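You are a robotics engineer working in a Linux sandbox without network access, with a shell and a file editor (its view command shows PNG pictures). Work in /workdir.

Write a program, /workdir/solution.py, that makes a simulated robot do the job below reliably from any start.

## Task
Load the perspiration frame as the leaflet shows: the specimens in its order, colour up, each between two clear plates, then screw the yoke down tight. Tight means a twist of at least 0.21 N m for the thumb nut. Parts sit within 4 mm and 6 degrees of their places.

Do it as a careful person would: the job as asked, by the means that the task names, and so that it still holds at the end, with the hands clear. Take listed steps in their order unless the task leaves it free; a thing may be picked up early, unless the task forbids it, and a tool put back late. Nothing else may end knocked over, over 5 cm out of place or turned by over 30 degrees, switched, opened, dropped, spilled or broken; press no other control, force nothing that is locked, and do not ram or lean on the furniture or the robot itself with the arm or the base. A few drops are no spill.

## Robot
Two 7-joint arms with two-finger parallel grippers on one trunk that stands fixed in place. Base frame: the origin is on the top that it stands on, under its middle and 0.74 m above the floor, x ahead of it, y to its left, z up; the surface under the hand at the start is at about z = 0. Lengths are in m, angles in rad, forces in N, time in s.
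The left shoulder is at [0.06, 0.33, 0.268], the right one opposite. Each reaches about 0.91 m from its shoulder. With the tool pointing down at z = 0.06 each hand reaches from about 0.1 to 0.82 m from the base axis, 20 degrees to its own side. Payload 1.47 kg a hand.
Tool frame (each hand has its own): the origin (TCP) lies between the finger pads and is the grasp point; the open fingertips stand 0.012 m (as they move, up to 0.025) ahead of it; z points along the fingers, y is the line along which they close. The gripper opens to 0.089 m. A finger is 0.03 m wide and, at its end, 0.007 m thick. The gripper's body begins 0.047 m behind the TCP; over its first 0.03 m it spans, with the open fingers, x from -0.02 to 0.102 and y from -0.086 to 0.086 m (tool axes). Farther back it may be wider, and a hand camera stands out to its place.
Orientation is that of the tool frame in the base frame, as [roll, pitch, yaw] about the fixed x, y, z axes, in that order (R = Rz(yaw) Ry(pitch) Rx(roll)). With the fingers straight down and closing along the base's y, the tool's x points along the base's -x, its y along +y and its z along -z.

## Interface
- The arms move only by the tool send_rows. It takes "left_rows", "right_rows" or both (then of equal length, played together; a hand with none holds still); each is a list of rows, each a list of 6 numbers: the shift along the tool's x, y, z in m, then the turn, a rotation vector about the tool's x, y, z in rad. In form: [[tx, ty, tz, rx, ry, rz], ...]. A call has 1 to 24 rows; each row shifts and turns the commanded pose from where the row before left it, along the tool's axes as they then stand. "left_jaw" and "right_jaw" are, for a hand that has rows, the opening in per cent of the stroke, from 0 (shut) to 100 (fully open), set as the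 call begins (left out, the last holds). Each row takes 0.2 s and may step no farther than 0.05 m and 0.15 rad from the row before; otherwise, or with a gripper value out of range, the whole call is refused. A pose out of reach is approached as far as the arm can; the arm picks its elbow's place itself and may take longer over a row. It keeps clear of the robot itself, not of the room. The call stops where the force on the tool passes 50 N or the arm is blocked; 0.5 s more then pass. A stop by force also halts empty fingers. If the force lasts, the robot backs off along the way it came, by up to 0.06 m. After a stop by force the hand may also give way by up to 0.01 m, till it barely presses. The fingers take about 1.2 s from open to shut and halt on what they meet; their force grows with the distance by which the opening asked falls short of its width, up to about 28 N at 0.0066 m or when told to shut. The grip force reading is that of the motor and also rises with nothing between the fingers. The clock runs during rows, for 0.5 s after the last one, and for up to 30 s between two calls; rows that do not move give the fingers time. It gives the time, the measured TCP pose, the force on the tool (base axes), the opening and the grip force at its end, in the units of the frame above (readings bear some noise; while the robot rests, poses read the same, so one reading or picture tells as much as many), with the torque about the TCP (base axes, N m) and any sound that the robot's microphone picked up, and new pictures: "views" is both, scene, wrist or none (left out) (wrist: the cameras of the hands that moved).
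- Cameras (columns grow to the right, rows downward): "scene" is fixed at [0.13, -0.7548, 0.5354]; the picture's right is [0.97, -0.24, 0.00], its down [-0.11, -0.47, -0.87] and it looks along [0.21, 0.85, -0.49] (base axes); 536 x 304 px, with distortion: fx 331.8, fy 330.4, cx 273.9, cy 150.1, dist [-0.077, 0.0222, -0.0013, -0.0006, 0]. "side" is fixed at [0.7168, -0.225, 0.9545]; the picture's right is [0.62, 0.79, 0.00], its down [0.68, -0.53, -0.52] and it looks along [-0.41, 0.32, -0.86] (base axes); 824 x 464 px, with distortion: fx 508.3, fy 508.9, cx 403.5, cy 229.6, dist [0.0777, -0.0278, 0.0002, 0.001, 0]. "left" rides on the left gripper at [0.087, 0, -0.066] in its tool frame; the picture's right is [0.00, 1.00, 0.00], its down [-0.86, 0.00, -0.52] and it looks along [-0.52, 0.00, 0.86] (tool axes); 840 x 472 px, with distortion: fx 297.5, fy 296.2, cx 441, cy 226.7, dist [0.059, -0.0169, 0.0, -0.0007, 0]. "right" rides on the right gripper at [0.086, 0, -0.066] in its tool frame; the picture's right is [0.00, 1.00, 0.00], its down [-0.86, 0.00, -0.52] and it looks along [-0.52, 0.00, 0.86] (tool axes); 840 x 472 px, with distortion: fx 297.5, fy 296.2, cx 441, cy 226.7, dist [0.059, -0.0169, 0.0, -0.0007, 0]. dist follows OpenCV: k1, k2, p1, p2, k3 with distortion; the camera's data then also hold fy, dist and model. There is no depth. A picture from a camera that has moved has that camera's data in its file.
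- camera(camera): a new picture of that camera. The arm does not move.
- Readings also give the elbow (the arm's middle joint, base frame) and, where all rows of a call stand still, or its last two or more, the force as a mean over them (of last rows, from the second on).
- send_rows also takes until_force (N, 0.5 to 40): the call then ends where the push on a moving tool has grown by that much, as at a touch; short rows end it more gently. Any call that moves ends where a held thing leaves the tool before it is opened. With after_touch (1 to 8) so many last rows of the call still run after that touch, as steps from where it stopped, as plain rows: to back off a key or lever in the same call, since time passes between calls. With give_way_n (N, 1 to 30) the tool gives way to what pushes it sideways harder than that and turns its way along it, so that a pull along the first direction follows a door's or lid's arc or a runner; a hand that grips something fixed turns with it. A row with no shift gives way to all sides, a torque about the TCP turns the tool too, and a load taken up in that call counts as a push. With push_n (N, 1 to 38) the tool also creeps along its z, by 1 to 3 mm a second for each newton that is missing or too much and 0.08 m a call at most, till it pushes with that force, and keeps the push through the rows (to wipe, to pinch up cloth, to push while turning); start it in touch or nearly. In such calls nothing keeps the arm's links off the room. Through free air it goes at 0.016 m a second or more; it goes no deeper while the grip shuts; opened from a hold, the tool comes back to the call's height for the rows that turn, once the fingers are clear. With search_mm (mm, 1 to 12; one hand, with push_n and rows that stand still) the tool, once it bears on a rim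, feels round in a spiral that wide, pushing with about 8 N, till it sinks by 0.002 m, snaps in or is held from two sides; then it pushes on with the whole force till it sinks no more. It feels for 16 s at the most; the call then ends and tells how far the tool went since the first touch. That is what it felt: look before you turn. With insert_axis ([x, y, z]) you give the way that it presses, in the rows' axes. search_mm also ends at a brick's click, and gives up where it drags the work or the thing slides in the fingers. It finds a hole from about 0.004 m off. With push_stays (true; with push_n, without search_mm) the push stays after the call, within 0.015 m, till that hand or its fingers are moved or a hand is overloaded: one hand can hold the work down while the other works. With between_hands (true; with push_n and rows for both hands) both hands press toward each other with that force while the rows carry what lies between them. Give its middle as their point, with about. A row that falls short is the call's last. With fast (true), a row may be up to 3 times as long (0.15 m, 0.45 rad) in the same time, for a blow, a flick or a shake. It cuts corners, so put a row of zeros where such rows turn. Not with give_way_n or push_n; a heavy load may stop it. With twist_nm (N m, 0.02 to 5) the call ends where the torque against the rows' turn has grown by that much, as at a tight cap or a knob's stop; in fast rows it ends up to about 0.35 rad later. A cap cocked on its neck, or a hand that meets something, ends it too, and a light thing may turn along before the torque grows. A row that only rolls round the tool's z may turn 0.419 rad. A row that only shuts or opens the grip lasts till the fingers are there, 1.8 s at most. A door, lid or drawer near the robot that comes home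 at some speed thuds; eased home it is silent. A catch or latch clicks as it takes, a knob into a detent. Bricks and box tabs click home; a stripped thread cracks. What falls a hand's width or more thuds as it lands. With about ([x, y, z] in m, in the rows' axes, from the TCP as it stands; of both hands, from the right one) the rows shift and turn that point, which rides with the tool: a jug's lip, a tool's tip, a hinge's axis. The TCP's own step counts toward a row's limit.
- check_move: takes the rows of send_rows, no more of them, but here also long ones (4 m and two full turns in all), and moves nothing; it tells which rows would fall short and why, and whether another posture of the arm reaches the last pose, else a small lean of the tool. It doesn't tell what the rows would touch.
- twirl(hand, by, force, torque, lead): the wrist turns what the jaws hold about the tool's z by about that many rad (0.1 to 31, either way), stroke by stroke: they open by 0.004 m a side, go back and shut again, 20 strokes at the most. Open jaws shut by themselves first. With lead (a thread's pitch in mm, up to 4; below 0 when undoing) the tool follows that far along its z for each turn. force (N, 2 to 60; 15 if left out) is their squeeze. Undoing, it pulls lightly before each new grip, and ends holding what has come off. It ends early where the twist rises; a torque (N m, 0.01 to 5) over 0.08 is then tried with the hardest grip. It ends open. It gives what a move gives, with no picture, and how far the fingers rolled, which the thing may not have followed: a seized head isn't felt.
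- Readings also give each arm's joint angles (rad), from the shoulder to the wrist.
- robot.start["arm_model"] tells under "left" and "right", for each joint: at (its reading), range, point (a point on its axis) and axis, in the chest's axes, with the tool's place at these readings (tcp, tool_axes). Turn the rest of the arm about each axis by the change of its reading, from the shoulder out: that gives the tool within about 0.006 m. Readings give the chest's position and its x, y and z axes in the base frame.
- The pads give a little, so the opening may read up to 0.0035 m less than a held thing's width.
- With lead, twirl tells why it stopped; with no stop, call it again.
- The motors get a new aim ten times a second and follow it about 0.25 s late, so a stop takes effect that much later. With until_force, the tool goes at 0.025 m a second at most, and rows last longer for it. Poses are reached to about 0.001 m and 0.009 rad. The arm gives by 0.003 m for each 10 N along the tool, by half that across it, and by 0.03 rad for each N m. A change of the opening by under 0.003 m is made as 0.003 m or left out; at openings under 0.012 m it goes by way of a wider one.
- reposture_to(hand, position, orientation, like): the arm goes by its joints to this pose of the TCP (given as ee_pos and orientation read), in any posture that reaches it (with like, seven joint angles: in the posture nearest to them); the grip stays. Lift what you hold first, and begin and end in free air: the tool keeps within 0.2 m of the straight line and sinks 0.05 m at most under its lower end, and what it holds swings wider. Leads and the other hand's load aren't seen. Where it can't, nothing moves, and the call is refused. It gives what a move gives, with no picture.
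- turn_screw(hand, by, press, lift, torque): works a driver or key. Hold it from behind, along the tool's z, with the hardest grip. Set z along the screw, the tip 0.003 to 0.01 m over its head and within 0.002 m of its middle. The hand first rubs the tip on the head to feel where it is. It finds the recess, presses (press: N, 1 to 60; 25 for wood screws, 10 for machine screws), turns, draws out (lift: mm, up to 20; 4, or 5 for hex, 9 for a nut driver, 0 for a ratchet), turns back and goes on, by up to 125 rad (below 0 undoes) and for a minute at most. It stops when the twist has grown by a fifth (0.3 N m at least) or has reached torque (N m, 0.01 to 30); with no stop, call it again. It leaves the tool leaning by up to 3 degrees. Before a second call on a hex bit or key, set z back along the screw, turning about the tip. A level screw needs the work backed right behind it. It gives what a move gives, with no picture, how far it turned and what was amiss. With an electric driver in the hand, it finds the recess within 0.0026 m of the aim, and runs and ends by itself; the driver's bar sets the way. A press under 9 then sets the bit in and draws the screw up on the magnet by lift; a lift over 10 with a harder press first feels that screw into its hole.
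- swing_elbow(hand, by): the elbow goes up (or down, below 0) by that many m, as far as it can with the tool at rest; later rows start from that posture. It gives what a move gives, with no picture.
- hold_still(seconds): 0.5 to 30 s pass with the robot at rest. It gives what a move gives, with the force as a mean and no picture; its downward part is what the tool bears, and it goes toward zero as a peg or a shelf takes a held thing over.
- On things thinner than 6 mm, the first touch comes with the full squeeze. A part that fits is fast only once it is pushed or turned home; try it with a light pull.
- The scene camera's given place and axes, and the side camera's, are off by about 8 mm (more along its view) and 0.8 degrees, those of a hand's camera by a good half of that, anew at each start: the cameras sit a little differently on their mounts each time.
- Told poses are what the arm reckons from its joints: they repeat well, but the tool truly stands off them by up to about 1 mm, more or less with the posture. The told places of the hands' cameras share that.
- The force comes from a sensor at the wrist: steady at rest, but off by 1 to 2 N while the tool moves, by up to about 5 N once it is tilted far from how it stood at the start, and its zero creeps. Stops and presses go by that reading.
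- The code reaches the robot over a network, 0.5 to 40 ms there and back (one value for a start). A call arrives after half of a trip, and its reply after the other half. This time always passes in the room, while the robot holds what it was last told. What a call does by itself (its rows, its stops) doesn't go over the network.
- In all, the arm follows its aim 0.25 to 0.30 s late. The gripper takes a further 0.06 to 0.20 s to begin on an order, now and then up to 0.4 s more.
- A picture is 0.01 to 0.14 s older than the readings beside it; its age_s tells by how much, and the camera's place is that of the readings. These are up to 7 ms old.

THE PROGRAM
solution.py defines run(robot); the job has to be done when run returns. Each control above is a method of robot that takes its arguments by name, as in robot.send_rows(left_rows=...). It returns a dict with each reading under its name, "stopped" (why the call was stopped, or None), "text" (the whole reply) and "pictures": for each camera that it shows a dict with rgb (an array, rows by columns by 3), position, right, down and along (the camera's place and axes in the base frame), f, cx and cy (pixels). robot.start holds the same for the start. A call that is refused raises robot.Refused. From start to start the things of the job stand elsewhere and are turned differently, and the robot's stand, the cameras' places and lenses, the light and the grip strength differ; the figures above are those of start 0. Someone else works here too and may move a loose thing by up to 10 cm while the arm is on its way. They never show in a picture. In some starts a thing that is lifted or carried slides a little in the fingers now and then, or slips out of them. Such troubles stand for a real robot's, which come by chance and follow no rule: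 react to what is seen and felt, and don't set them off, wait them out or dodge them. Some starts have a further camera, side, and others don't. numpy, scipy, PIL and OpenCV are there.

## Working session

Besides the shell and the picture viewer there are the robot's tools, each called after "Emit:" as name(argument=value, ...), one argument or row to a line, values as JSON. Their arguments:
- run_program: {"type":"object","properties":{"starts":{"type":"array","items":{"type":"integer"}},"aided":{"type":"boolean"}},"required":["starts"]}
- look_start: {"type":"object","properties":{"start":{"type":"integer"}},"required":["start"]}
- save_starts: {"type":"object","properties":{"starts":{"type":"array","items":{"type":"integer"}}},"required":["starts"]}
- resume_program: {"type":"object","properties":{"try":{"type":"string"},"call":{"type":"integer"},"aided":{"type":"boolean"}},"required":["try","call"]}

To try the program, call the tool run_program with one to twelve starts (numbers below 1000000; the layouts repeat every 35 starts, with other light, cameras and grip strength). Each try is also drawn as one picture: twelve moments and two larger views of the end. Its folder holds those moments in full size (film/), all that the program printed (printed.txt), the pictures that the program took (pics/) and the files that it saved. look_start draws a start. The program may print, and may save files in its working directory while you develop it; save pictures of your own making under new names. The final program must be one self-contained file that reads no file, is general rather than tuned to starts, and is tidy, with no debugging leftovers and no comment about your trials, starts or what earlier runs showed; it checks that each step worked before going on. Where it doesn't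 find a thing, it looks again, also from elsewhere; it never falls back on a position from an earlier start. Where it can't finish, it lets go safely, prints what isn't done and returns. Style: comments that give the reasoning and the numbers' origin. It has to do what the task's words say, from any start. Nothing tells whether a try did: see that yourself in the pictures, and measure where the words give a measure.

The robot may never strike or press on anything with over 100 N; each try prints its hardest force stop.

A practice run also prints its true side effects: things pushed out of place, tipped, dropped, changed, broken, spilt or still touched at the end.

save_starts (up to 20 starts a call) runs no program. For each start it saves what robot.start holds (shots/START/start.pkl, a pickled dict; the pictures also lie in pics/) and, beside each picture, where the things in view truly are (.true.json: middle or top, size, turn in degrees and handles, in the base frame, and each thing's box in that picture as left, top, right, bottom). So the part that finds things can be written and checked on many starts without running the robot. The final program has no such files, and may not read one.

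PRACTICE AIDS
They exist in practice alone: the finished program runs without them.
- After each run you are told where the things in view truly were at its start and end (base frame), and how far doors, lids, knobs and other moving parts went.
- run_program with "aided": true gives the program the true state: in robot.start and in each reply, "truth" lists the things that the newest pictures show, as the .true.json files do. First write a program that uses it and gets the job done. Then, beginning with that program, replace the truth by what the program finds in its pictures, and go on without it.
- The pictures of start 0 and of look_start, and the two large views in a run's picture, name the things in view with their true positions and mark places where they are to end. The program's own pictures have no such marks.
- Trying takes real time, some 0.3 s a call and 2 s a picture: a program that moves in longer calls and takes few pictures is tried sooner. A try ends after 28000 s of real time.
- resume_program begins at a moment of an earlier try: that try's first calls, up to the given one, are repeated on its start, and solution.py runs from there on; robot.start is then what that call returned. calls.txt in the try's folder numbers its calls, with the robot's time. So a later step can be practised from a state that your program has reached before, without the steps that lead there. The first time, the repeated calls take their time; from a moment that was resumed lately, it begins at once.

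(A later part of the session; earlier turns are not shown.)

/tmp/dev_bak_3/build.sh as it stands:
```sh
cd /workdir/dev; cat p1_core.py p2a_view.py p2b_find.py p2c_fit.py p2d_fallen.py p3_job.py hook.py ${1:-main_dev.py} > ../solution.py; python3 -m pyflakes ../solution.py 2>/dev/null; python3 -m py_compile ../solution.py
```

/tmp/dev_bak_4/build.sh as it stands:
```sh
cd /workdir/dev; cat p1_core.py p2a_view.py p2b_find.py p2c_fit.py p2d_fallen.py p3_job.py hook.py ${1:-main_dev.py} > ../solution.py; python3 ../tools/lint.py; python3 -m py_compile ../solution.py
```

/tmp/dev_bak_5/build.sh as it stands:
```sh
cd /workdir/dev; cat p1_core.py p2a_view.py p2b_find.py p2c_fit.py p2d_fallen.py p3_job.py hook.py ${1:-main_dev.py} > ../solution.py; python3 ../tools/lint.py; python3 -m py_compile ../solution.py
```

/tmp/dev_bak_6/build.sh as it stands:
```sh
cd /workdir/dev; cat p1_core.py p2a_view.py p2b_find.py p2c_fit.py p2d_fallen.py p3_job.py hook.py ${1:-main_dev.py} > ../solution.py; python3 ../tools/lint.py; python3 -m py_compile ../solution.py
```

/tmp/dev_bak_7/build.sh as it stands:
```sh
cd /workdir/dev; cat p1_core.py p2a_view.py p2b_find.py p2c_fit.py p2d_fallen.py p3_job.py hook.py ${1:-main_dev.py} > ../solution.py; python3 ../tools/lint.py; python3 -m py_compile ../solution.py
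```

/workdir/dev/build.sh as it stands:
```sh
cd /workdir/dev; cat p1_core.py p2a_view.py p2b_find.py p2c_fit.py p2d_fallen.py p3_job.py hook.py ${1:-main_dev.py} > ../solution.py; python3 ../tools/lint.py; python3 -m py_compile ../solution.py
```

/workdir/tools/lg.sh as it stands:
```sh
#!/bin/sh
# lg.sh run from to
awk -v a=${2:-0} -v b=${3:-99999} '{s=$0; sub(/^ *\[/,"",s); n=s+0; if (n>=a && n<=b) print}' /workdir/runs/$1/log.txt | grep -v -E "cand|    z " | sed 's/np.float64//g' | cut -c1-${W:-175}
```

```bash
cd /workdir; for s in 61 56 0; do echo == $s; W=150 tools/lg.sh 039_start$s | grep "NOTE\|RECOVER\|size\|DROP\|fail" | sed 's/ \+/ /g; s/turn over \[[^]]*\]/turn over/' | cut -c1-140; done
```

```text
== 61
[43] NOTE frame gap 0.0077 [2.1 1.1 0.8] -0.0625 -129.4315217596292 0.15000000000000002
[45] NOTE frame moved 0.0077 [-3.4 -0.2 -2.7] [ 0.6 146.5 4.5 0.5 0. 0.1]
[50] NOTE hemmed -0.008659138338225236
[53] size thumb nut [0.98 0.51] [-5.4 -0.3 -1.1 0.4 0. -0. ] | true [-0.5 -0.2] foot 1.1 yaw 44.0 tilt 0
[55] size thumb nut [1. 0.45] [ 0. 0.9 0. 0.2 -0. 0. ] | true [-0.5 -1.1] foot -0.0 yaw 44.0 tilt 0
[61] NOTE fetched
[66] NOTE set aside [317.1 749.3 -0. ] 0.0293
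[72] NOTE turn over [-0.5 0.1 -0. ] [-0.77 0.94 0.07 1.36 -0.6 1.63 2.65]
[73] NOTE gap 28.7 [ 0.6 0.3 -0.9]
[77] NOTE stand 28.7 [-2. -0.5 -2.1] [-1.98 0.47 0.79 2.35 0.62 0.34 1.29]
[80] NOTE turn over [0.1 0.1 0.2] [-0.71 0.91 -0.03 1.4 -0.55 1.59 2.61]
[81] NOTE gap 28.7 [ 0.5 -0.5 -0.9]
[85] NOTE stand 28.7 [-1.6 1. -1.6] [-1.85 0.43 0.66 2.33 0.76 0.38 1.19]
[97] RECOVER rim 642 [28.9 32.04]
[97] RECOVER thumb nut 2.8 [ 27.8 -487.6 -3.1] [ 0. -0.] | true [-0.8 0.1] foot 2.5 yaw -72.9 tilt 180
[97] NOTE turned [('thumb nut', False, (2.8))]
[100] size thumb nut [0.82 0.65] [ 0.1 -1.1 0.5 -0.7 0.1 0. ] | true [-1. 1.1] foot 2.0 yaw -72.9 tilt 180
[102] size thumb nut [0.35 0.69] [0.1 0.6 0.9 1.9 0. 0. ] | true [-1.2 0.9] foot -0.9 yaw -72.9 tilt 180
[114] NOTE set aside [292.6 764.7 0.1] 0.0277
[120] NOTE turn over [ 0. -0.2 0.4] [-0.9 0.92 0.17 1.42 -0.7 1.62 2.67]
[121] NOTE gap 29.0 [ 0. -0.3 0.2]
[125] NOTE stand 29.0 [-1.3 0.7 -1.7] [-2.16 0.55 0.89 2.33 0.36 0.34 1.43]
[128] NOTE turn over [-0. 0.1 0.2] [-0.82 0.89 0.06 1.44 -0.63 1.59 2.63]
[129] NOTE gap 28.7 [ 0.4 -0.2 -0.5]
[133] NOTE stand 28.7 [-1.1 -0.1 -2. ] [-2.06 0.5 0.8 2.33 0.54 0.38 1.29]
[145] RECOVER thumb nut 2.86 [ 54.3 -501.5 -1.6] [-2. 1.] | true [-0.5 -0.9] foot 1.0 yaw -39.1 tilt 0
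[148] size thumb nut [0.92 0.6 ] [ 0.1 0.6 -0.3 0. -0.6 -0. ] | true [-0.5 -1.5] foot 1.3 yaw -39.1 tilt 0
[150] size thumb nut [0.98 0.29] [ 1.1 -0.2 -0.2 -0.1 -0.1 0. ] | true [-1.3 -1.4] foot 0.2 yaw -39.1 tilt 0
[157] NOTE fetched again
[162] NOTE set aside [291.8 763.7 -0.2] 0.027
[180] RECOVER rim 502 [19.98 32.6 ]
[180] RECOVER thumb nut 2.4 [ 46. -500.5 14.4] [90. 0.] | true [0. 0.5] foot -22.0 yaw -88.1 tilt 90
[194] NOTE set aside [287.8 769.1 16.8] 0.0275
[205] RECOVER rim 290 [35.69 37.01]
[205] RECOVER thumb nut 2.19 [ 49. -508.6 -1.4] [-0. -1.] | true [-1. 0.5] foot 0.8 yaw -41.7 tilt 0
[208] size thumb nut [0.95 0.5 ] [ 0.3 0.4 -0.2 0.4 -0.3 -0. ] | true [-1.3 0.2] foot 1.0 yaw -41.7 tilt 0
[210] size thumb nut [1. 0.32] [ 0.2 0.8 -0.1 -0. -0.1 0. ] | true [-1.5 -0.6] foot 0.1 yaw -41.7 tilt 0
[217] NOTE fetched from rim
[222] NOTE set aside [292.5 764. 0.3] 0.028
== 56
[41] NOTE frame gap 0.0077 [ 0.2 -1.7 -0.2] -0.0625 167.4376950539657 0.14
[43] NOTE frame moved 0.0077 [-2.6 5.6 0. ] [ -2.3 133.9 4.7 0.5 -0.3 -0.3]
[48] NOTE hemmed -0.000875685070912513
[51] size thumb nut [0.88 0.55] [ 4.1 -4.8 -3.1 0. -0.3 0. ] | true [1.5 1.3] foot 3.1 yaw -31.0 tilt 0
[53] size thumb nut [1. 0.43] [ 1. 0. -0.1 -0.1 -0.2 -0. ] | true [0.5 1.3] foot 0.1 yaw -31.0 tilt 0
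[57] NOTE fetched
[62] NOTE set aside [573.9 728.5 0.4] 0.0299
[68] NOTE turn over [-0.4 -0.1 0.3] [-1.06 1.38 0.31 0.63 0.52 1.58 -2.1 ]
[69] NOTE gap 30.099999999999998 [ 0.8 -0.3 0.8]
[73] NOTE stand 30.099999999999998 [-1.4 -0.1 -2.9] [-0.21 0.92 -0.36 1.38 -0.33 0.95 -1.29]
[76] NOTE turn over [-0.1 -0.2 -0.6] [-1.08 1.34 0.35 0.7 0.49 1.54 -2.09]
[77] NOTE gap 29.1 [ 0.8 -0.6 0.9]
[80] NOTE stand 22.1 [-33.6 -0.5 13.9] [-1.08 1.34 0.35 0.69 0.49 1.55 -2.09]
[92] RECOVER rim 519 [20.78 32.97]
[92] RECOVER thumb nut 2.4 [ 519.7 -418.8 15.2] [90. 0.] | true [ 0. -0.3] foot -19.0 yaw 86.1 tilt 90
[92] NOTE turned [('thumb nut', False, 2.4)]
[107] NOTE set aside [569.8 732.1 17.3] 0.0277
[119] RECOVER thumb nut 2.86 [ 534.4 -411.6 0. ] [ 0. -3.] | true [0.8 0.6] foot 0.2 yaw -2.7 tilt 0
[129] NOTE fetched again
[129] NOTE the left hand finds no way there
[135] NOTE set aside [573.6 729.2 -0.4] 0.0273
[145] size thumb nut [1. 0.54] [-0. 0. -0.1 -0.2 -0.2 -0. ] | true [-0.7 0.5] foot 0.1 yaw -45.8 tilt 0
[146] NOTE look again thumb nut
[162] RECOVER thumb nut 2.85 [ 532.3 -416.5 -1.5] [-0. -1.] | true [ 0.2 -0.6] foot 0.7 yaw -68.2 tilt 0
[165] size thumb nut [0.9 0.34] [-0.2 0. -0.1 -0.1 -0.3 -0. ] | true [ 0.5 -0.7] foot 0.7 yaw -68.2 tilt 0
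[167] size thumb nut [0.95 0.27] [ 0.4 0.2 0.3 -0.2 -0.2 -0. ] | true [ 0.1 -0.6] foot -0.3 yaw -68.2 tilt 0
[173] NOTE fetched
[178] NOTE set aside [573.9 728.6 -0.4] 0.0273
[184] NOTE turn over [-0.4 0.7 -0.4] [-0.14 1.08 -0.37 1.24 -0.65 1.15 2.11]
[185] NOTE gap 29.6 [1.9 0.2 2.4]
[189] NOTE stand 29.6 [-1.4 -0.1 -2.1] [-1.02 1.07 0.28 1.06 0.29 1.23 1.11]
[192] NOTE turn over [0.5 0.1 0.1] [-0.08 1.07 -0.46 1.28 -0.57 1.1 2.07]
[193] NOTE gap 28.8 [ 0.8 -0.5 0.7]
[197] NOTE stand 28.8 [-0.9 -0.1 -1.8] [-0.99 1.07 0.23 1.05 0.33 1.25 1.09]
[209] RECOVER thumb nut 2.8 [ 541.2 -412.9 -3. ] [1. 1.] | true [ 0.4 -0.1] foot 2.2 yaw -29.6 tilt 180
[209] NOTE turned [('thumb nut', False, (2.8))]
[212] size thumb nut [0.72 0.63] [-1. 0.4 0.3 -0.1 0.6 0. ] | true [ 1.3 -0.5] foot 1.9 yaw -29.6 tilt 180
[214] size thumb nut [0.45 0.59] [ 0.5 -0. 0.9 0. -1.5 -0. ] | true [ 0.8 -0.6] foot -0.9 yaw -29.6 tilt 180
[225] NOTE set aside [574.7 728.5 -0.1] 0.0274
[231] NOTE turn over [-0.4 0.4 -0.2] [-0.09 1.09 -0.45 1.26 -0.57 1.11 2.08]
[232] NOTE gap 30.099999999999998 [ 1.6 -0.6 0.6]
[236] NOTE stand 30.099999999999998 [-1.9 1.1 -3.1] [-0.98 1.07 0.21 1.05 0.35 1.25 1.09]
[239] NOTE turn over [ 0.7 -0.3 0.3] [-0.04 1.09 -0.53 1.29 -0.5 1.08 2.04]
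[240] NOTE gap 29.1 [ 1.1 -0.6 0.5]
[244] NOTE stand 28.8 [-1.6 0.7 -3.3] [-0.97 1.06 0.18 1.04 0.38 1.26 1.07]
[256] RECOVER thumb nut 2.81 [ 540.6 -415.3 -1.1] [ 0. -5.] | true [0.8 0.8] foot 0.3 yaw 27.4 tilt 0
[266] NOTE fetched again
[274] NOTE set aside [573.1 728.6 -1. ] 0.0267
[292] RECOVER rim 523 [20.58 32.97]
[292] RECOVER thumb nut 2.4 [ 534.9 -417.8 14.2] [90. 0.] | true [0. 0.7] foot -18.0 yaw 89.2 tilt 90
[307] NOTE set aside [569.6 732.5 16.8] 0.0276
[319] RECOVER thumb nut 2.86 [ 538.3 -410.8 -1.1] [ 0. -0.] | true [ 0.8 -0. ] foot 0.3 yaw 17.8 tilt 0
[322] size thumb nut [0.98 0.41] [-0.2 0.3 0. 0.1 -0.1 0. ] | true [ 1. -0.4] foot 0.2 yaw 17.8 tilt 0
[324] size thumb nut [0.9 0.34] [ 0. 0.4 0.4 0.1 -0.1 -0. ] | true [ 0.9 -0.7] foot -0.4 yaw 17.8 tilt 0
[331] NOTE fetched from rim
[336] NOTE set aside [574.2 728.6 0. ] 0.028
== 0
[37] size thumb nut [0.95 0.2 ] [-6.4 6.4 -2.2 -0.3 0.1 0. ] | true [ 0. -1.5] foot 2.2 yaw 9.0 tilt 0
[39] size thumb nut [1. 0.49] [-0.2 -0.9 0. -0.4 0. 0. ] | true [ 0.3 -0.5] foot -0.0 yaw 9.0 tilt 0
[43] NOTE fetched
[48] NOTE set aside [ 433.3 -398.1 0.2] 0.0298
[54] NOTE turn over [-0.2 -0.1 0.3] [ 0.46 0.79 -0.46 1.76 -0.11 1.49 2.64]
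[55] NOTE gap 29.2 [-0.3 0.3 0.5]
[59] NOTE stand 29.2 [-1.5 0.2 -2.3] [ 0.25 0.05 -0.54 2.72 1.64 0.41 0.77]
[62] NOTE turn over [0.2 0.7 0.5] [ 0.54 0.79 -0.56 1.77 -0.06 1.48 2.6 ]
[63] NOTE gap 28.8 [-0.6 0. 0.3]
[67] NOTE stand 28.8 [-1.3 0.2 -1.9] [ 0.36 0.06 -0.65 2.72 1.64 0.42 0.78]
[78] RECOVER thumb nut 2.81 [-333.7 -395.6 -2.1] [-0. -1.] | true [0.7 0.7] foot 2.1 yaw 5.9 tilt 175
[78] NOTE turned [('thumb nut', False, (2.81))]
[81] size thumb nut [0.78 0.65] [ 0.5 0.3 0.3 0. -0.7 -0. ] | true [0.4 0.3] foot 1.9 yaw 5.9 tilt 175
[83] size thumb nut [0.45 0.71] [-0.4 -0.6 1.5 -0. 1.5 -0. ] | true [0.5 1. ] foot -1.5 yaw 5.9 tilt 175
[95] NOTE set aside [ 433.6 -398. 1.2] 0.0277
[101] NOTE turn over [ 0.1 -0.2 0.7] [ 0.19 0.73 -0.15 1.75 -0.28 1.52 2.8 ]
[102] NOTE gap 28.8 [-0.6 0.2 0.8]
[106] NOTE stand 28.8 [-1.6 -0. -2.6] [-0.12 0.04 -0.17 2.72 1.61 0.4 0.79]
[109] NOTE turn over [ 0. 0.4 -0.7] [ 0.28 0.72 -0.25 1.77 -0.24 1.51 2.76]
[110] NOTE gap 29.2 [-0.6 -0.1 0.5]
[114] NOTE stand 29.2 [-1.2 -0.3 -2.2] [-0.02 0.05 -0.28 2.72 1.64 0.41 0.77]
[125] RECOVER thumb nut 2.84 [-333.9 -395.6 -0.8] [1. 1.] | true [-0. 0.3] foot 0.8 yaw 21.4 tilt 0
[128] size thumb nut [0.95 0.57] [ 0. 0.3 -0.2 -0.5 0. -0. ] | true [-0.1 -0.1] foot 1.0 yaw 21.4 tilt 0
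[130] size thumb nut [1. 0.29] [-0.7 -0.1 0. -0.3 -0.1 -0. ] | true [ 0.5 -0.1] foot -0.0 yaw 21.4 tilt 0
[137] NOTE fetched again
[142] NOTE set aside [ 434.2 -398. -0.1] 0.0272
[160] RECOVER rim 542 [21.81 32.18]
[160] RECOVER thumb nut 2.4 [-328.4 -399. 15. ] [90. 0.] | true [0. 0.2] foot -19.0 yaw -87.9 tilt 90
[174] NOTE set aside [ 505.2 -362.6 16.8] 0.0272
[186] RECOVER thumb nut 2.84 [-262.4 -437.8 -0.8] [0. 0.] | true [-0.2 -0.3] foot 0.8 yaw 62.3 tilt 0
[189] size thumb nut [0.92 0.51] [ 0.4 -0.2 -0.2 -0.2 0.4 -0. ] | true [-0.6 -0. ] foot 1.0 yaw 62.3 tilt 0
[191] size thumb nut [1. 0.27] [-0.2 0.4 -0.1 -0.1 0.5 0. ] | true [-0.5 -0.5] foot 0.1 yaw 62.3 tilt 0
[198] NOTE fetched from rim
[203] NOTE set aside [ 506.9 -356.2 -0.1] 0.0277
```

```bash
cd /workdir; ls; ls dev; wc -l dev/p*.py; cp -r dev /tmp/dev_bak_8; sh dev/build.sh; ls runs | tail -5
```

```text
__pycache__
dev
pics
runs
shots
solution.py
start0
tools
view
_resume.py
build.sh
ex1.py
ex2.py
ex3.py
ex4.py
ex5.py
ex6.py
ex7.py
final.sh
geo.py
geo1.py
geo2.py
geo3.py
hook.py
lib0.py
m_nut.py
m_probe.py
m_tow.py
m_turn.py
main_dev.py
main_final.py
offline.py
p1_core.py
p2a_view.py
p2b_find.py
p2c_fit.py
p2d_fallen.py
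p3_job.py
r1.py
r2.py
r3.py
r4.py
r5.py
r6.py
r7.py
r8.py
r9.py
resume.py
t_bare.py
t_bundle.py
t_cal.py
t_eval.py
t_far.py
t_find.py
t_fit.py
t_fit2.py
t_force.py
t_frame.py
t_ik.py
t_ik2.py
t_insp.py
t_lay.py
t_leaf.py
t_loc0.py
t_map.py
t_near.py
t_nut.py
t_plan.py
t_prof.py
t_prof2.py
t_room.py
t_show.py
t_sim.py
t_state.py
t_v.py
   651 dev/p1_core.py
    71 dev/p2a_view.py
   269 dev/p2b_find.py
   161 dev/p2c_fit.py
   134 dev/p2d_fallen.py
  1092 dev/p3_job.py
  2378 total
038_start61
038_start64
039_start0
039_start56
039_start61
```

```bash
cd /workdir; sed -n 1,560p dev/p3_job.py
```

```text
# ----------------------------------------------------------------------------------------------
# The job
# ----------------------------------------------------------------------------------------------
NEAR, FAR = 0.24, 0.70       # the ring round a shoulder that an upright hand reaches with ease
SURE = 0.55                  # this share of an outline on edges is a fit; chance gives a third
SPARE_GAP = 0.014            # leaves a finger 7 mm to the part and more to its neighbours
SQUEEZE = 0.008              # over the 6.6 mm that give the full grip
TRAIL = 0.15                 # the frame follows a stud like a trailer of this length
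SNUG, TIGHT = 0.05, 0.27     # N m: a nut that just bears, and a quarter more than is asked


def nut_turns(x):
    """Headings for the hand at a stud, first those that put the camera over the frame."""
    return [turn + np.pi * (x < 0) for turn in (0, 0.5, -0.5, 1.0, -1.0, 1.5, -1.5)]


def on_edge(point, yaw, lean, gap):
    """The pose of a leaning hand that has the edge of its fingertips, the one away from the
    camera, at a point."""
    tool = hand_pose(0, 0, 0, yaw, lean)
    return shifted(tool, *(point - apply(tool, (-0.015, 0, fingertip(gap)))))


def pinch(part, turn, along=0.0, roll=0.0, pitch=0.0, lean=0.0):
    """The tool's pose for a pinch across a part, by default square to it and at its middle.
    The fingertips come just under a thin part on its rails, and stay clear of the top and of
    what a part will be set on. A hand that leans (its camera on top) bites with the corner of
    its pads, so it reaches up to 5 mm deeper, and has the middle of that bite on the part's."""
    kind = part.kind
    tips = {PLATE: -0.0005, PRESSURE_PLATE: 0.0, YOKE: 0.001, NUT: 0.005}.get(kind, -0.001)
    tips -= abs(np.sin(roll)) * kind.width / 2 + abs(np.sin(pitch)) * 0.01 + min(lean / 60, 0.005)
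    edge = (0.015 * (1 - lean / 0.8), 0, max(tips, 0.0005 - part.place[2]))
    return (part.pose @ nudge((along, 0, 0, roll, pitch, 0)) @ flat_pose(0, 0, 0, turn)
            @ on_edge(edge, 0, -lean, kind.width))


def drawn_back(tool, distance):
    return tool @ make_pose((0, 0, -distance))


def way_down(tool):
    """The poses by which the hand comes to a pinch: from above, and at last along its axis."""
    return [at_height(drawn_back(tool, 0.03), max(TRAVEL_Z, tool[2, 3] + 0.07)),
            drawn_back(tool, 0.03), tool]


class Job:
    def __init__(self, robot):
        self.robot, self.pilot = robot, Pilot(robot)
        self.wanted = dict(KIT)     # how many of each kind are still lying about
        self.parts = []             # those of them whose place is known
        self.bare = None            # tells how far the top is bare round a place
        self.first_seen = None      # the frame as it stood when that was mapped
        self.frame = None           # the frame's pose
        self.confirmed = False      # whether that was just checked from above
        self.moves = 0              # how often it has been slid to a roomier place
        self.plan = []              # the kinds that go into it, from the bottom up
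        self.laid = []              # those that are in it
        self.nuts = {}              # for each stud with a nut on it, the angle screwed so far
        self.tight = False

    def level(self, count):
        """The height of the stack's first so many parts."""
        return FRAME.thickness + sum(BOSS_TOP if kind is PRESSURE_PLATE else kind.thickness
                                     for kind in self.laid[:count])

    @property
    def stack(self):
        return self.level(len(self.laid))

    @property
    def deck(self):
        """The height of the topmost plate's face."""
        plates = [n for n, kind in enumerate(self.laid) if kind in (PLATE, PRESSURE_PLATE)]
        return self.level(plates[-1]) + self.laid[plates[-1]].thickness if plates else self.level(0)

    def load_boxes(self, frame):
        """The corners of what is in the frame."""
        boxes = [corners(PLATE.length + 0.002, PLATE.width + 0.002, FRAME.thickness, self.deck)]
        if YOKE in self.laid:
            boxes.append(corners(YOKE.length, YOKE.width + 0.002, self.stack - YOKE.thickness,
                                 self.stack))
        boxes += [corners(NUT.length, NUT.width, self.stack, STUD_TOP + NUT.thickness) + (x, 0, 0)
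                  for x in self.nuts]
        return [apply(frame, box) for box in boxes]

    def ground(self, points, parts=()):
        """The height of what is known to lie under some points."""
        heights = np.zeros(points.shape[:-1])
        for part, top in [(Part(FRAME, self.frame), FRAME.thickness),
                          (Part(PLATE, self.frame), self.deck),
                          *((part, part.place[2] + part.kind.thickness) for part in parts)]:
            heights = np.maximum(heights, top * part.covers(points, -0.001))
        return heights

    # ---- looking

    def look(self, arm):
        return View(arm, self.robot.camera(camera=arm.side)["pictures"][arm.side])

    def look_around(self, x, y):
        """Four pictures all round from each hand. Until the wall is known the elbows stay
        upright, and only the last joint turns."""
        arms = sorted(self.pilot.arms, key=lambda arm: arm.outward * arm.pose[1, 3])
        views = []
        for arm in arms:
            self.pilot.run(arm, [at_height(arm.pose, 0.38)], gap=STROKE)
            joints = arm.postures(hand_pose(x, arm.outward * y, 0.38, np.pi))[0]
            for angle in np.copysign(1, arm.joints[6]) * np.array([2.4, 0.8, -0.8, -2.4]):
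                joints[6] = angle
                arm.swing_to(joints)
                views.append(self.look(arm))
        return views

    def views_of(self, arm, point, height=0.27):
        """Views of a place from three sides, each from 0.09 m off or as near to that as the
        arm gets with ease. The hand leans so that the place shows clear of the fingers."""
        for side in heading(arm.pose) + np.array([0, 2.1, -2.1]):
            options = []
            for z, change in itertools.product((height, 0.38), (0, 0.5, -0.5)):
                radius, bearing = arm.polar(point[:2] - 0.09 * direction(side + change))
                eye = np.r_[arm.around(np.clip(radius, 0.22, 0.6), bearing), z]
                x, y = (point - eye)[:2]
                lean = np.arctan2(np.hypot(x, y), z) - 0.4
                options.append([arm.with_eye_at(eye, np.arctan2(y, x), min(lean, 0.45))])
            try:
                self.go(arm, options, STROKE)
            except NoWay:
                continue
            view = self.look(arm)
            hide_leaflet(view, self.pilot.leaflet)
            yield view

    def handiest(self, point):
        return min(self.pilot.arms, key=lambda arm: self.strain(arm, point) + 0.5 * (
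            not arm.calibrated) + np.linalg.norm(arm.pose[:3, 3] - point))

    def note(self, view, middle, reach):
        """Bring the list of parts up to date with a view."""
        hide_leaflet(view, self.pilot.leaflet)
        for box in self.load_boxes(self.frame) if self.laid else []:
            view.hide(box)
        seen = find_parts(view, [kind for kind in KIT if self.wanted[kind]], middle, reach)
        for part in seen:       # a look from far aside counts for less
            part.score -= np.hypot(*(part.place - view.camera[:3, 3])[:2])
        for part in self.parts:
            part.score -= 0.01  # and so does an older one
        self.parts = distinct(self.parts + [part for part in seen if self.frame is None
                                            or not Part(FRAME, self.frame).covers(part.place)])

    def known(self, kind):
        parts = [part for part in self.parts if part.kind is kind]
        return [part for part in parts if part.fallen] or parts[:self.wanted[kind]]

    def hunt(self, kind, near=None):
        """Look over the top from one place after another, until a part of a kind is known."""
        places = [np.array([x, y, 0]) for x in (0.3, 0.55, 0.75) for y in (0, 0.3, -0.3, 0.6, -0.6)]
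        places = [p for p in places if apply(inverse(self.pilot.leaflet), p)[0] < 0.1]
        if near is not None:
            places = [near] + sorted(places, key=lambda p: np.linalg.norm(p - near))
        for place in places:
            if self.known(kind):
                break
            log('  NOTE hunt', kind.name, place)  #DBG
            for view in itertools.islice(self.views_of(self.handiest(place), place, 0.35), 1):
                self.note(view, place, 0.4)
                if kind in SPECIMENS and not self.known(kind):
                    for back in find_parts(view, [BACK], place, 0.4)[:1]:
                        self.find_fallen(kind, back.place, [back.pose])
        if not self.known(kind):
            raise Missing(f"no {kind.name} is to be seen")

    def survey(self):
        """Find the leaflet, the frame and the parts."""
        views = []
        for x, y in ((0.40, 0.27), (0.48, 0.20), (0.34, 0.30)):
            views += self.look_around(x, y)
            for arm in self.pilot.arms:
                grey = top_colour([view for view in views if view.arm is arm])
                arm.cast, arm.shade = arm.cast + grey - grey.mean(), grey.mean()
            leaflet = find_leaflet(views)
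            if leaflet is not None:
                break
        else:
            raise Missing("the leaflet is not to be seen")
        self.pilot.set_room(leaflet)
        self.bare = bare_room(views)
        for view in views:
            self.note(view, view.camera[:3, 3] - 0.12 * view.tool[:3, 0], 0.48)
        log('survey', leaflet[:2, 3], [(k.name, len(self.known(k))) for k in KIT if len(self.known(k)) < KIT[k]])  #DBG
        self.hunt(FRAME)
        self.first_seen = self.known(FRAME)[0]
        self.frame, self.wanted[FRAME] = self.first_seen.pose, 0
        self.parts = [part for part in self.parts if part.kind is not FRAME]

    def read_leaflet(self):
        """Face the page from the front, leaning so that it lies clear of the fingers. Returns the
        specimens' order."""
        leaflet, views = self.pilot.leaflet, []
        for before, aside, z, lean in ((0.06, -0.05, 0.36, 0.45), (0.0, -0.08, 0.34, 0.3),
                                       (0.06, 0.05, 0.38, 0.6), (0.12, 0.0, 0.36, 0.3)):
            options = [[leaflet @ hand_pose(-before, aside, z, turn, lean)]
                       for turn in (0, 0.3, -0.3)]
            for arm in sorted(self.pilot.arms,
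                              key=lambda arm: abs(arm.polar(options[0][0][:3, 3])[0] - 0.5)):
                try:
                    self.go(arm, options)
                except NoWay:
                    continue
                views.append(self.look(arm))
                order = read_order(views, leaflet)
                if order:
                    return order
                break
        raise Missing("the leaflet's order can't be read")

    def frames_in(self, view):
        """What may be the frame: it can have been moved by 0.1 m since it was last seen."""
        return [part.pose for part in find_parts(view, [FRAME], self.frame[:3, 3], 0.24)
                if np.linalg.norm(part.place - self.frame[:3, 3]) < 0.13]

    def calibrate(self, arm):
        """Find where the camera truly sits on the tool, from views of the frame with the hand
        turned far apart. The camera stands over the frame, so that no side of it shows."""
        for _ in range(3):
            views, poses = [], []
            bearing = arm.polar(self.frame[:3, 3])[1]
            sweep = np.copysign(1, wrap(heading(arm.pose) - bearing))
            for turn, z, lean, back in ((1.3, 0.27, -0.3, 0), (2.5, 0.21, -0.38, 0),
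                                        (3.8, 0.23, -0.1, 0.07), (5.0, 0.25, -0.2, 0.03)):
                yaws = bearing + sweep * turn + np.array([0, 0.4, -0.4, 0.8, -0.8])
                eyes = [np.r_[self.frame[:2, 3] - back * direction(yaw), z] for yaw in yaws]
                try:
                    self.go(arm, [[arm.with_eye_at(*way, lean)] for way in zip(eyes, yaws)], STROKE)
                except NoWay:
                    continue
                view = self.look(arm)
                for guess in self.frames_in(view)[:1] or [self.frame]:
                    for box in self.load_boxes(guess) if self.laid else []:
                        view.hide(box)
                    pose, support = measure(view, FRAME, guess, (.007, .007, .006, 0, 0, .05),
                                            (0, 0, 0, .015, .015, 0))
                    log('  calib', support, six(pose))  #DBG
                    if support > SURE:
                        views.append(view)
                        poses.append(pose)
                        self.frame = flat_pose(*pose[:2, 3], 0, heading(pose)
                                               + np.pi * (pose[:3, 0] @ self.frame[:3, 0] < 0))
            if len(views) >= 3:
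                mount, frame, misfit = fit_mount(arm, views, poses)
                log('calibrated', arm.side, misfit, six(inverse(arm.mount) @ mount), six(frame))  #DBG
                if misfit < 1.2:
                    arm.mount, arm.calibrated = mount, True
                    self.set_frame(frame)
                    return
        raise Trouble(f"the {arm.side} camera can't be calibrated")

    def set_frame(self, pose):
        """The frame looks the same from both ends; its studs keep their names."""
        self.frame = pose @ flat_pose(0, 0, 0, np.pi * (pose[:3, 0] @ self.frame[:3, 0] < 0))

    def check_frame(self, view, guess=None, reach=0.006):
        """Measure the frame anew. Returns whether it is about where it is thought to be. Its
        height is left a little free, for the arm's own error."""
        guess = at_height(self.frame if guess is None else guess, 0)
        view = view.without(self.load_boxes(guess))
        frame, support = measure(view, FRAME, guess, (reach, reach, 0, 0, 0, 7 * reach),
                                 (0, 0, .002, 0, 0, 0))
        log('  frame', round(support, 2), six(inverse(self.frame) @ frame)[[0, 1, 2, 5]], truth=(FRAME, frame))  #DBG
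        if support > SURE:
            self.set_frame(frame)
        return support > SURE

    def find_frame(self):
        """Look for the frame from above, with an empty hand."""
        for view in self.views_of(self.handiest(self.frame[:3, 3]), self.frame[:3, 3], 0.3):
            for guess in [self.frame] + self.frames_in(view):
                if self.check_frame(view, guess, 0.015):
                    self.confirmed = True
                    return
        raise Trouble("the frame is not to be seen")

    def find_fallen(self, kind, place, hints=()):
        """Find a part that may lie anyhow round a place, and put it first on the list."""
        views = list(self.views_of(self.handiest(place), place))
        others = [part.box for part in self.parts if part.kind is kind]
< truncated lines 289-294 >
...EAD_IN) for x in (STUD_X, -STUD_X) if x not in self.nuts]
            hints += [self.frame @ make_pose(seat) for seat in seats]
        if kind is PLATE and self.laid:
            others += self.load_boxes(self.frame)
        elif kind is NUT:
            others += self.load_boxes(self.frame)[2:]
        elif kind is PRESSURE_PLATE:
            others.append(Part(FRAME, self.frame).box)
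        part = locate(views, kind, place, others, self.ground, hints)
        if kind in SPECIMENS and part.score < FOUND:
            back = locate(views, BACK, place, [], self.ground, hints)
            part = Part(kind, back.pose, back.score, fallen=True, overturned=True)
        elif kind is NUT:
            part = on_its_rim(views, part.place) or part
        log('  RECOVER', part.look.name, round(part.score, 2), six(inverse(self.frame) @ part.pose)[:3], np.degrees(np.arcsin(part.pose[2, :2])).round(), truth=(kind, part.pose)); dump(self)  #DBG
        if kind is PLATE and by_frame and (part.score < FOUND or self.is_seated(part, 0.01)):
            # One clear plate on another hardly shows, so that is settled by touch.
            rise = self.feel_stack()
            if abs(rise - PLATE.thickness) < PLATE.thickness / 2:
                part = Part(PLATE, hints[-1], 2 * FOUND, fallen=True)
            else:
                part.score = 2 * FOUND * (rise > PLATE.thickness)
        if part.score < FOUND:
            for view in views:
                self.note(view, place, 0.35)
        else:
            self.parts.insert(0, part)
            return part
        return None

    def is_seated(self, part, within=0.003):
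        """Whether a part lies in its place on top of the stack."""
        seat = self.frame @ make_pose((0, 0, self.stack))
        turn = wrap(2 * (heading(part.pose) - heading(seat))) / 2
        return (np.linalg.norm(part.place - seat[:3, 3]) < within and abs(turn) < 20 * within
                and part.pose[2, 2] > np.cos(20 * within))

    def feel_stack(self):
        """Touch the middle of the stack with shut fingers. Returns how much higher it is than
        what has been laid."""
        arm = min(self.pilot.arms, key=lambda arm: self.strain(arm, self.frame[:3, 3]))
        tools = [self.frame @ hand_pose(0, 0, self.stack + fingertip(0), turn) for turn in (0, np.pi)]
        tool = tools[self.go(arm, [[at_height(tool, TRAVEL_Z), tool] for tool in tools], 0.0)]
        arm.feel_down(shifted(tool, z=0.012), 0.004)
        arm.feel_down(shifted(tool, z=0.001), 0.001)
        rise = (arm.pose - tool)[2, 3]
        log('  RECOVER felt', round(1000 * rise, 1))  #DBG
        self.lift(arm)
        return rise

    # ---- moving

    def go(self, arm, options, gap=None):
        self.pilot.park(self.pilot.other(arm))
        return self.pilot.go(arm, options, gap)

    def strain(self, arm, point):
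        """How awkward a place is for an arm; 0 in its easy ring. Close to the column the elbow
        stands behind the shoulder, and the robot may turn it upright though a wall is there."""
        radius, bearing = arm.polar(point)
        crossing = self.pilot.other(arm).polar(point)[0] < 0.25
        elbow = np.r_[arm.around(0.8 * (radius - 0.43), bearing), 0.5, 0.085]
        cramped = self.pilot.room_clearance(elbow[None], elbow[None]) < -0.01
        return ((radius < NEAR) + 10 * max(0, NEAR - radius) + 100 * max(0, radius - FAR)
                + 0.4 * crossing + 3 * cramped)

    def serves(self, arm):
        """Whether an arm is fit to work at the frame. If not, it passes its parts to the other."""
        own, others = (self.strain(one, self.frame[:3, 3]) for one in (arm, self.pilot.other(arm)))
        return own < 1 or own <= others

    def go_to_turn(self, arm, ways, gap=None):
        """Take one of some ways down to a stud, where the wrist has room for a long stroke."""
        for stroke in (2.6, 1.3):
            half, whole = (nudge((0, 0, 0, 0, 0, stroke * share)) for share in (0.5, 1))
            with contextlib.suppress(NoWay):
                return self.go(arm, [[above, low, low @ half, low @ whole, above @ whole]
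                                     for above, low in ways], gap)
        return self.go(arm, ways, gap)

    def elbow_room(self, tool, gap):
        """How far the hand keeps from the frame's studs and pins."""
        balls = hand_balls(inverse(self.frame) @ tool, gap)
        posts = [(x, 0, STUD_TOP) for x in (STUD_X, -STUD_X)]
        posts += itertools.product((PIN_X, -PIN_X), (PIN_Y, -PIN_Y), [PIN_TOP])
        return min(rod_clearance(balls, (x, y, 0), (x, y, z), 0.004) for x, y, z in posts)

    def lift(self, arm, z=TRAVEL_Z):
        """Straight up; slowly where a part may rub on the frame's posts."""
        if np.linalg.norm((arm.pose - self.frame)[:2, 3]) < FRAME.length and arm.load:
            arm.move([at_height(arm.target, max(z, arm.pose[2, 3]))], step=0.005, until_force=12)
        self.pilot.run(arm, [shifted(arm.target, z=0.02 * (arm.pose[2, 3] < z - 0.02)),
                             at_height(arm.target, max(z, arm.pose[2, 3]))])

    def let_go(self, arm, kind):
        arm.load = None
        arm.set_gap(kind.width + SPARE_GAP)
        self.lift(arm)

    def free_hand(self, arm):
        """Bring a hand up, empty. With no load, it may yet be shut on a stud or a nut."""
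        if arm.load:
            self.lift(arm)
            self.set_aside(arm)
        elif arm.pose[2, 3] < TRAVEL_Z - 0.005:
            arm.set_gap(arm.gap + SPARE_GAP)
            self.lift(arm)

    # ---- picking up

    def holds_for(self, part, tries):
        """Groups of ways to pinch a part (the arguments of pinch), the best first. One that has
        fallen is pinched wherever both fingers get a bite of it. The hand then needn't follow its
        tilt all the way, since the pads hold at 30 degrees to its sides. After failed tries the
        order is shuffled a little. Close to a column, only a lean makes room for the wrist."""
        kind, gap = part.kind, part.kind.width + SPARE_GAP
        turns = np.arange(8) * np.pi / 4 if kind is NUT else (0, np.pi)
        if kind is NUT and part.pose[2, 2] < 0.1:       # on its rim, to be tipped toward the camera
            return [[(0, 0, 0, np.pi / 2)]]
        leaning = [[(turn, 0, 0, 0, lean) for turn in turns
                    if self.elbow_room(pinch(part, turn, lean=lean), gap) > 0.003]
                   for lean in (0.25, 0.5, 0.7, 0.9)
                   if min(arm.polar(part.place)[0] for arm in self.pilot.arms) < NEAR]
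        if not part.fallen:
            room = [min(0.01, self.elbow_room(pinch(part, turn), gap)) for turn in turns]
            return [[(turn,) for turn, left in zip(turns, room) if left > max(room) - 0.003],
                    *leaning]
        roll, pitch = np.arcsin(part.pose[2, 1]), -np.arcsin(part.pose[2, 0])
        shares = lambda angle: (0, 0.35, 0.7, 1) if abs(angle) > 0.09 and kind is not NUT else (0,)
        others = [other for other in self.parts if other is not part]
        tips = corners(0.03, kind.width + 0.004, 0, 0), corners(0.03, kind.width + 0.014, 0, 0)
        ranked, dice = [], np.random.default_rng(tries)
        for hold in itertools.product(turns, (0,) if kind is NUT else (0, .014, -.014, .03, -.03),
                                      [-roll * k for k in shares(roll) if abs(roll * k) < 0.55],
                                      [-pitch * k for k in shares(pitch)]):
            tool = pinch(part, *hold)
            ends = apply(drawn_back(tool, -fingertip(kind.width)), np.vstack(tips))
            sunk = max(0, (self.ground(ends, others) - ends[:, 2]).max())
            balls = hand_balls(shifted(tool, z=sunk), gap)[:5]
            room = min(self.elbow_room(shifted(tool, z=sunk), gap),
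                       (balls[:, 2] - balls[:, 3] - self.ground(balls[:, :3])).min())
            merit = (min(kind.thickness - sunk, 0.003) / 0.003 + min(room, 0.006) / 0.004
                     - 10 * abs(hold[1]) - abs(hold[2]) - 0.3 * abs(hold[3])
                     - 0.5 * (1 + tool[2, 2]) + dice.normal(0, 0.15 * min(tries, 2)))
            ranked.append((merit, hold))
        ranked.sort(key=lambda entry: -entry[0])
        log('  holds', [(round(m, 2), np.round(h, 3).tolist()) for m, h in ranked[:3]])  #DBG
        groups = []
        while ranked and len(groups) < 6:
            groups.append([hold for merit, hold in ranked[:6] if merit > ranked[0][0] - 0.5])
            del ranked[:len(groups[-1])]
        return groups[:2] + leaning + groups[2:]

    def approach(self, kind, tries):
        """Bring the handiest arm over the handiest part of a kind. Returns the arm, the part and
        the way to pinch it."""
        def effort(choice):
            arm, part = choice
            return (self.strain(arm, part.place) + 1.2 * (not self.serves(arm))
                    + min(0.4, self.strain(arm, self.frame[:3, 3]))
                    + 0.3 * abs(arm.polar(part.place)[0] - 0.45) + 0.3 * (not arm.calibrated)
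                    + 0.2 * (arm.polar(arm.pose[:3, 3])[1] * arm.outward > 0.85))

        gap = kind.width + SPARE_GAP
        choices = sorted(itertools.product(self.pilot.arms, self.known(kind)), key=effort)
        groups = {part: self.holds_for(part, tries) for part in self.known(kind)}
        for rank, (arm, part) in itertools.product(range(10), choices):
            holds = groups[part][rank] if rank < len(groups[part]) else []
            picks = [way_down(pinch(part, *hold)) for hold in holds]
            if self.pilot.in_reach(arm, picks, gap):
                if not arm.calibrated:
                    self.calibrate(arm)
                with contextlib.suppress(NoWay):
                    return arm, part, holds[self.go(arm, picks, gap)]
        return None, None, None

    def size_up(self, arm, part, reach):
        """Measure a part that lies level under the hand. Returns whether it is still there, or
        has been made out so well from several sides that a pinch is worth a try."""
        if not part.fallen or part.place[2] < 0.003 and part.pose[2, 2] > np.cos(0.06):
            view, turn = self.look(arm), 0 if part.kind is NUT else 10 * reach
            spans = (reach, reach, 0.7 * reach * (not part.fallen), 0, 0, turn)
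            fits = [measure(view, look, part.pose, spans, (0, 0, 0.001, 0.02, 0.02, 0))
                    for look in ((NUT, UPTURNED_NUT) if part.kind is NUT else (part.look,))]
            pose, support = max(fits, key=lambda fit: fit[1])
            log('  size', part.kind.name, np.round([f[1] for f in fits], 2), six(inverse(part.pose) @ pose), truth=(part.kind, pose))  #DBG
            if support > SURE and looks_like(view, part.look, pose):
                if part.kind is NUT:
                    part.overturned = support > fits[0][1]
                level = part.kind.rest if pose[2, 3] > part.kind.rest / 2 else 0.0
                part.pose = flat_pose(*pose[:2, 3], level, heading(pose))
                part.fallen |= level != part.kind.rest
                return True
        return part.score > FOUND

    def pick(self, arm, part, hold):
        """Pinch a part from just above and lift it. Returns whether the fingers have it. The
        fingertips reach down as they close, so where they may have to graze what a fallen part
        lies on, that is felt for first."""
        kind, tool = part.kind, pinch(part, *hold)
        closing, up = fingertip(kind.width) - fingertip(kind.width + SPARE_GAP), -tool[:3, 2]
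        self.pilot.run(arm, [drawn_back(tool, 0.024)])
        touched = arm.feel_down(tool, 0.004, up)
        if part.fallen:
            # Amid the stack there is nothing to touch, and the next plate is only 2.4 mm lower.
            amid = Part(PLATE, self.frame).covers(part.place) and kind not in SPECIMENS
            touched = touched or arm.feel_down(drawn_back(tool, -closing - 0.002 * (not amid)),
                                               0.001, up)
            arm.move([drawn_back(arm.target, closing - 0.0005 * touched)])
        short = (arm.pose - tool)[:3, 3] @ up
        log('  low', touched, six(inverse(tool) @ arm.pose))  #DBG
        if short < (0.012 if part.fallen else 0.003):
            grip = inverse(arm.pose) @ part.pose
            roll = abs(grip[1, 2])
            arm.span = kind.width * np.sqrt(1 - roll ** 2)
            arm.set_gap(arm.span - SQUEEZE)
            if arm.holds() and arm.gap < kind.width + 0.002:
                arm.load, arm.grip = kind, grip
                if roll < 0.09 and abs(grip[0, 2]) < 0.09:      # the pads have squared it
                    arm.grip = make_pose(grip[:3, 3] * (1, 0, 1), FINGERS_DOWN[:3, :3])
                self.lift(arm, TRAVEL_Z + kind.length / 2 * np.hypot(*part.pose[2, :2]))
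                if arm.holds():
                    return True
        log('  pick failed', arm.gap)  #DBG
        self.let_go(arm, kind)
        return False

    def fetch(self, kind):
        """Pick up a part, square and near its middle, with an arm that can take it to the frame.
        Any other hold only serves to lay it out better. Returns the arm."""
        last, tries = None, 0
        for _ in range(10):
            self.hunt(kind, last)
            arm, part, hold = self.approach(kind, tries)
            if arm is None:
                self.draw_near(min(self.known(kind), key=lambda part: min(
                    self.strain(arm, part.place) for arm in self.pilot.arms)))
                continue
            self.parts.remove(part)
            last = part.place
            # It may be moved at any time, so it is measured from above and again from close by.
            there = self.size_up(arm, part, 0.018)
            if there:
                self.pilot.run(arm, way_down(pinch(part, *hold))[:2])
                there = self.size_up(arm, part, 0.005)
            if not there:
                self.lift(arm)
                self.look_again(part)
            elif not self.pick(arm, part, hold):
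                tries += 1
                self.find_fallen(kind, last, [part.pose])
            elif (arm.grip[2, 2] != -1 or abs(arm.grip[0, 3]) > 0.017      # the pins leave 20 mm
                  or kind is NUT and part.place[2] > 0.003        # which way up is not known yet
                  or not self.serves(arm)):
                last = self.set_aside(arm, part.overturned)
            elif part.overturned:
                last = self.turn_over(arm)
            else:
                return arm
        raise Trouble(f"a {kind.name} can't be picked up")

    def look_again(self, part):
        """Look for a part that isn't as it was last seen: it was moved, or knocked askew."""
        log('  NOTE look again', part.kind.name)  #DBG
        for view in itertools.islice(self.views_of(self.handiest(part.place), part.place, 0.33), 1):
            self.note(view, part.place, 0.3)
        near = [other for other in self.parts if other.kind is part.kind
```

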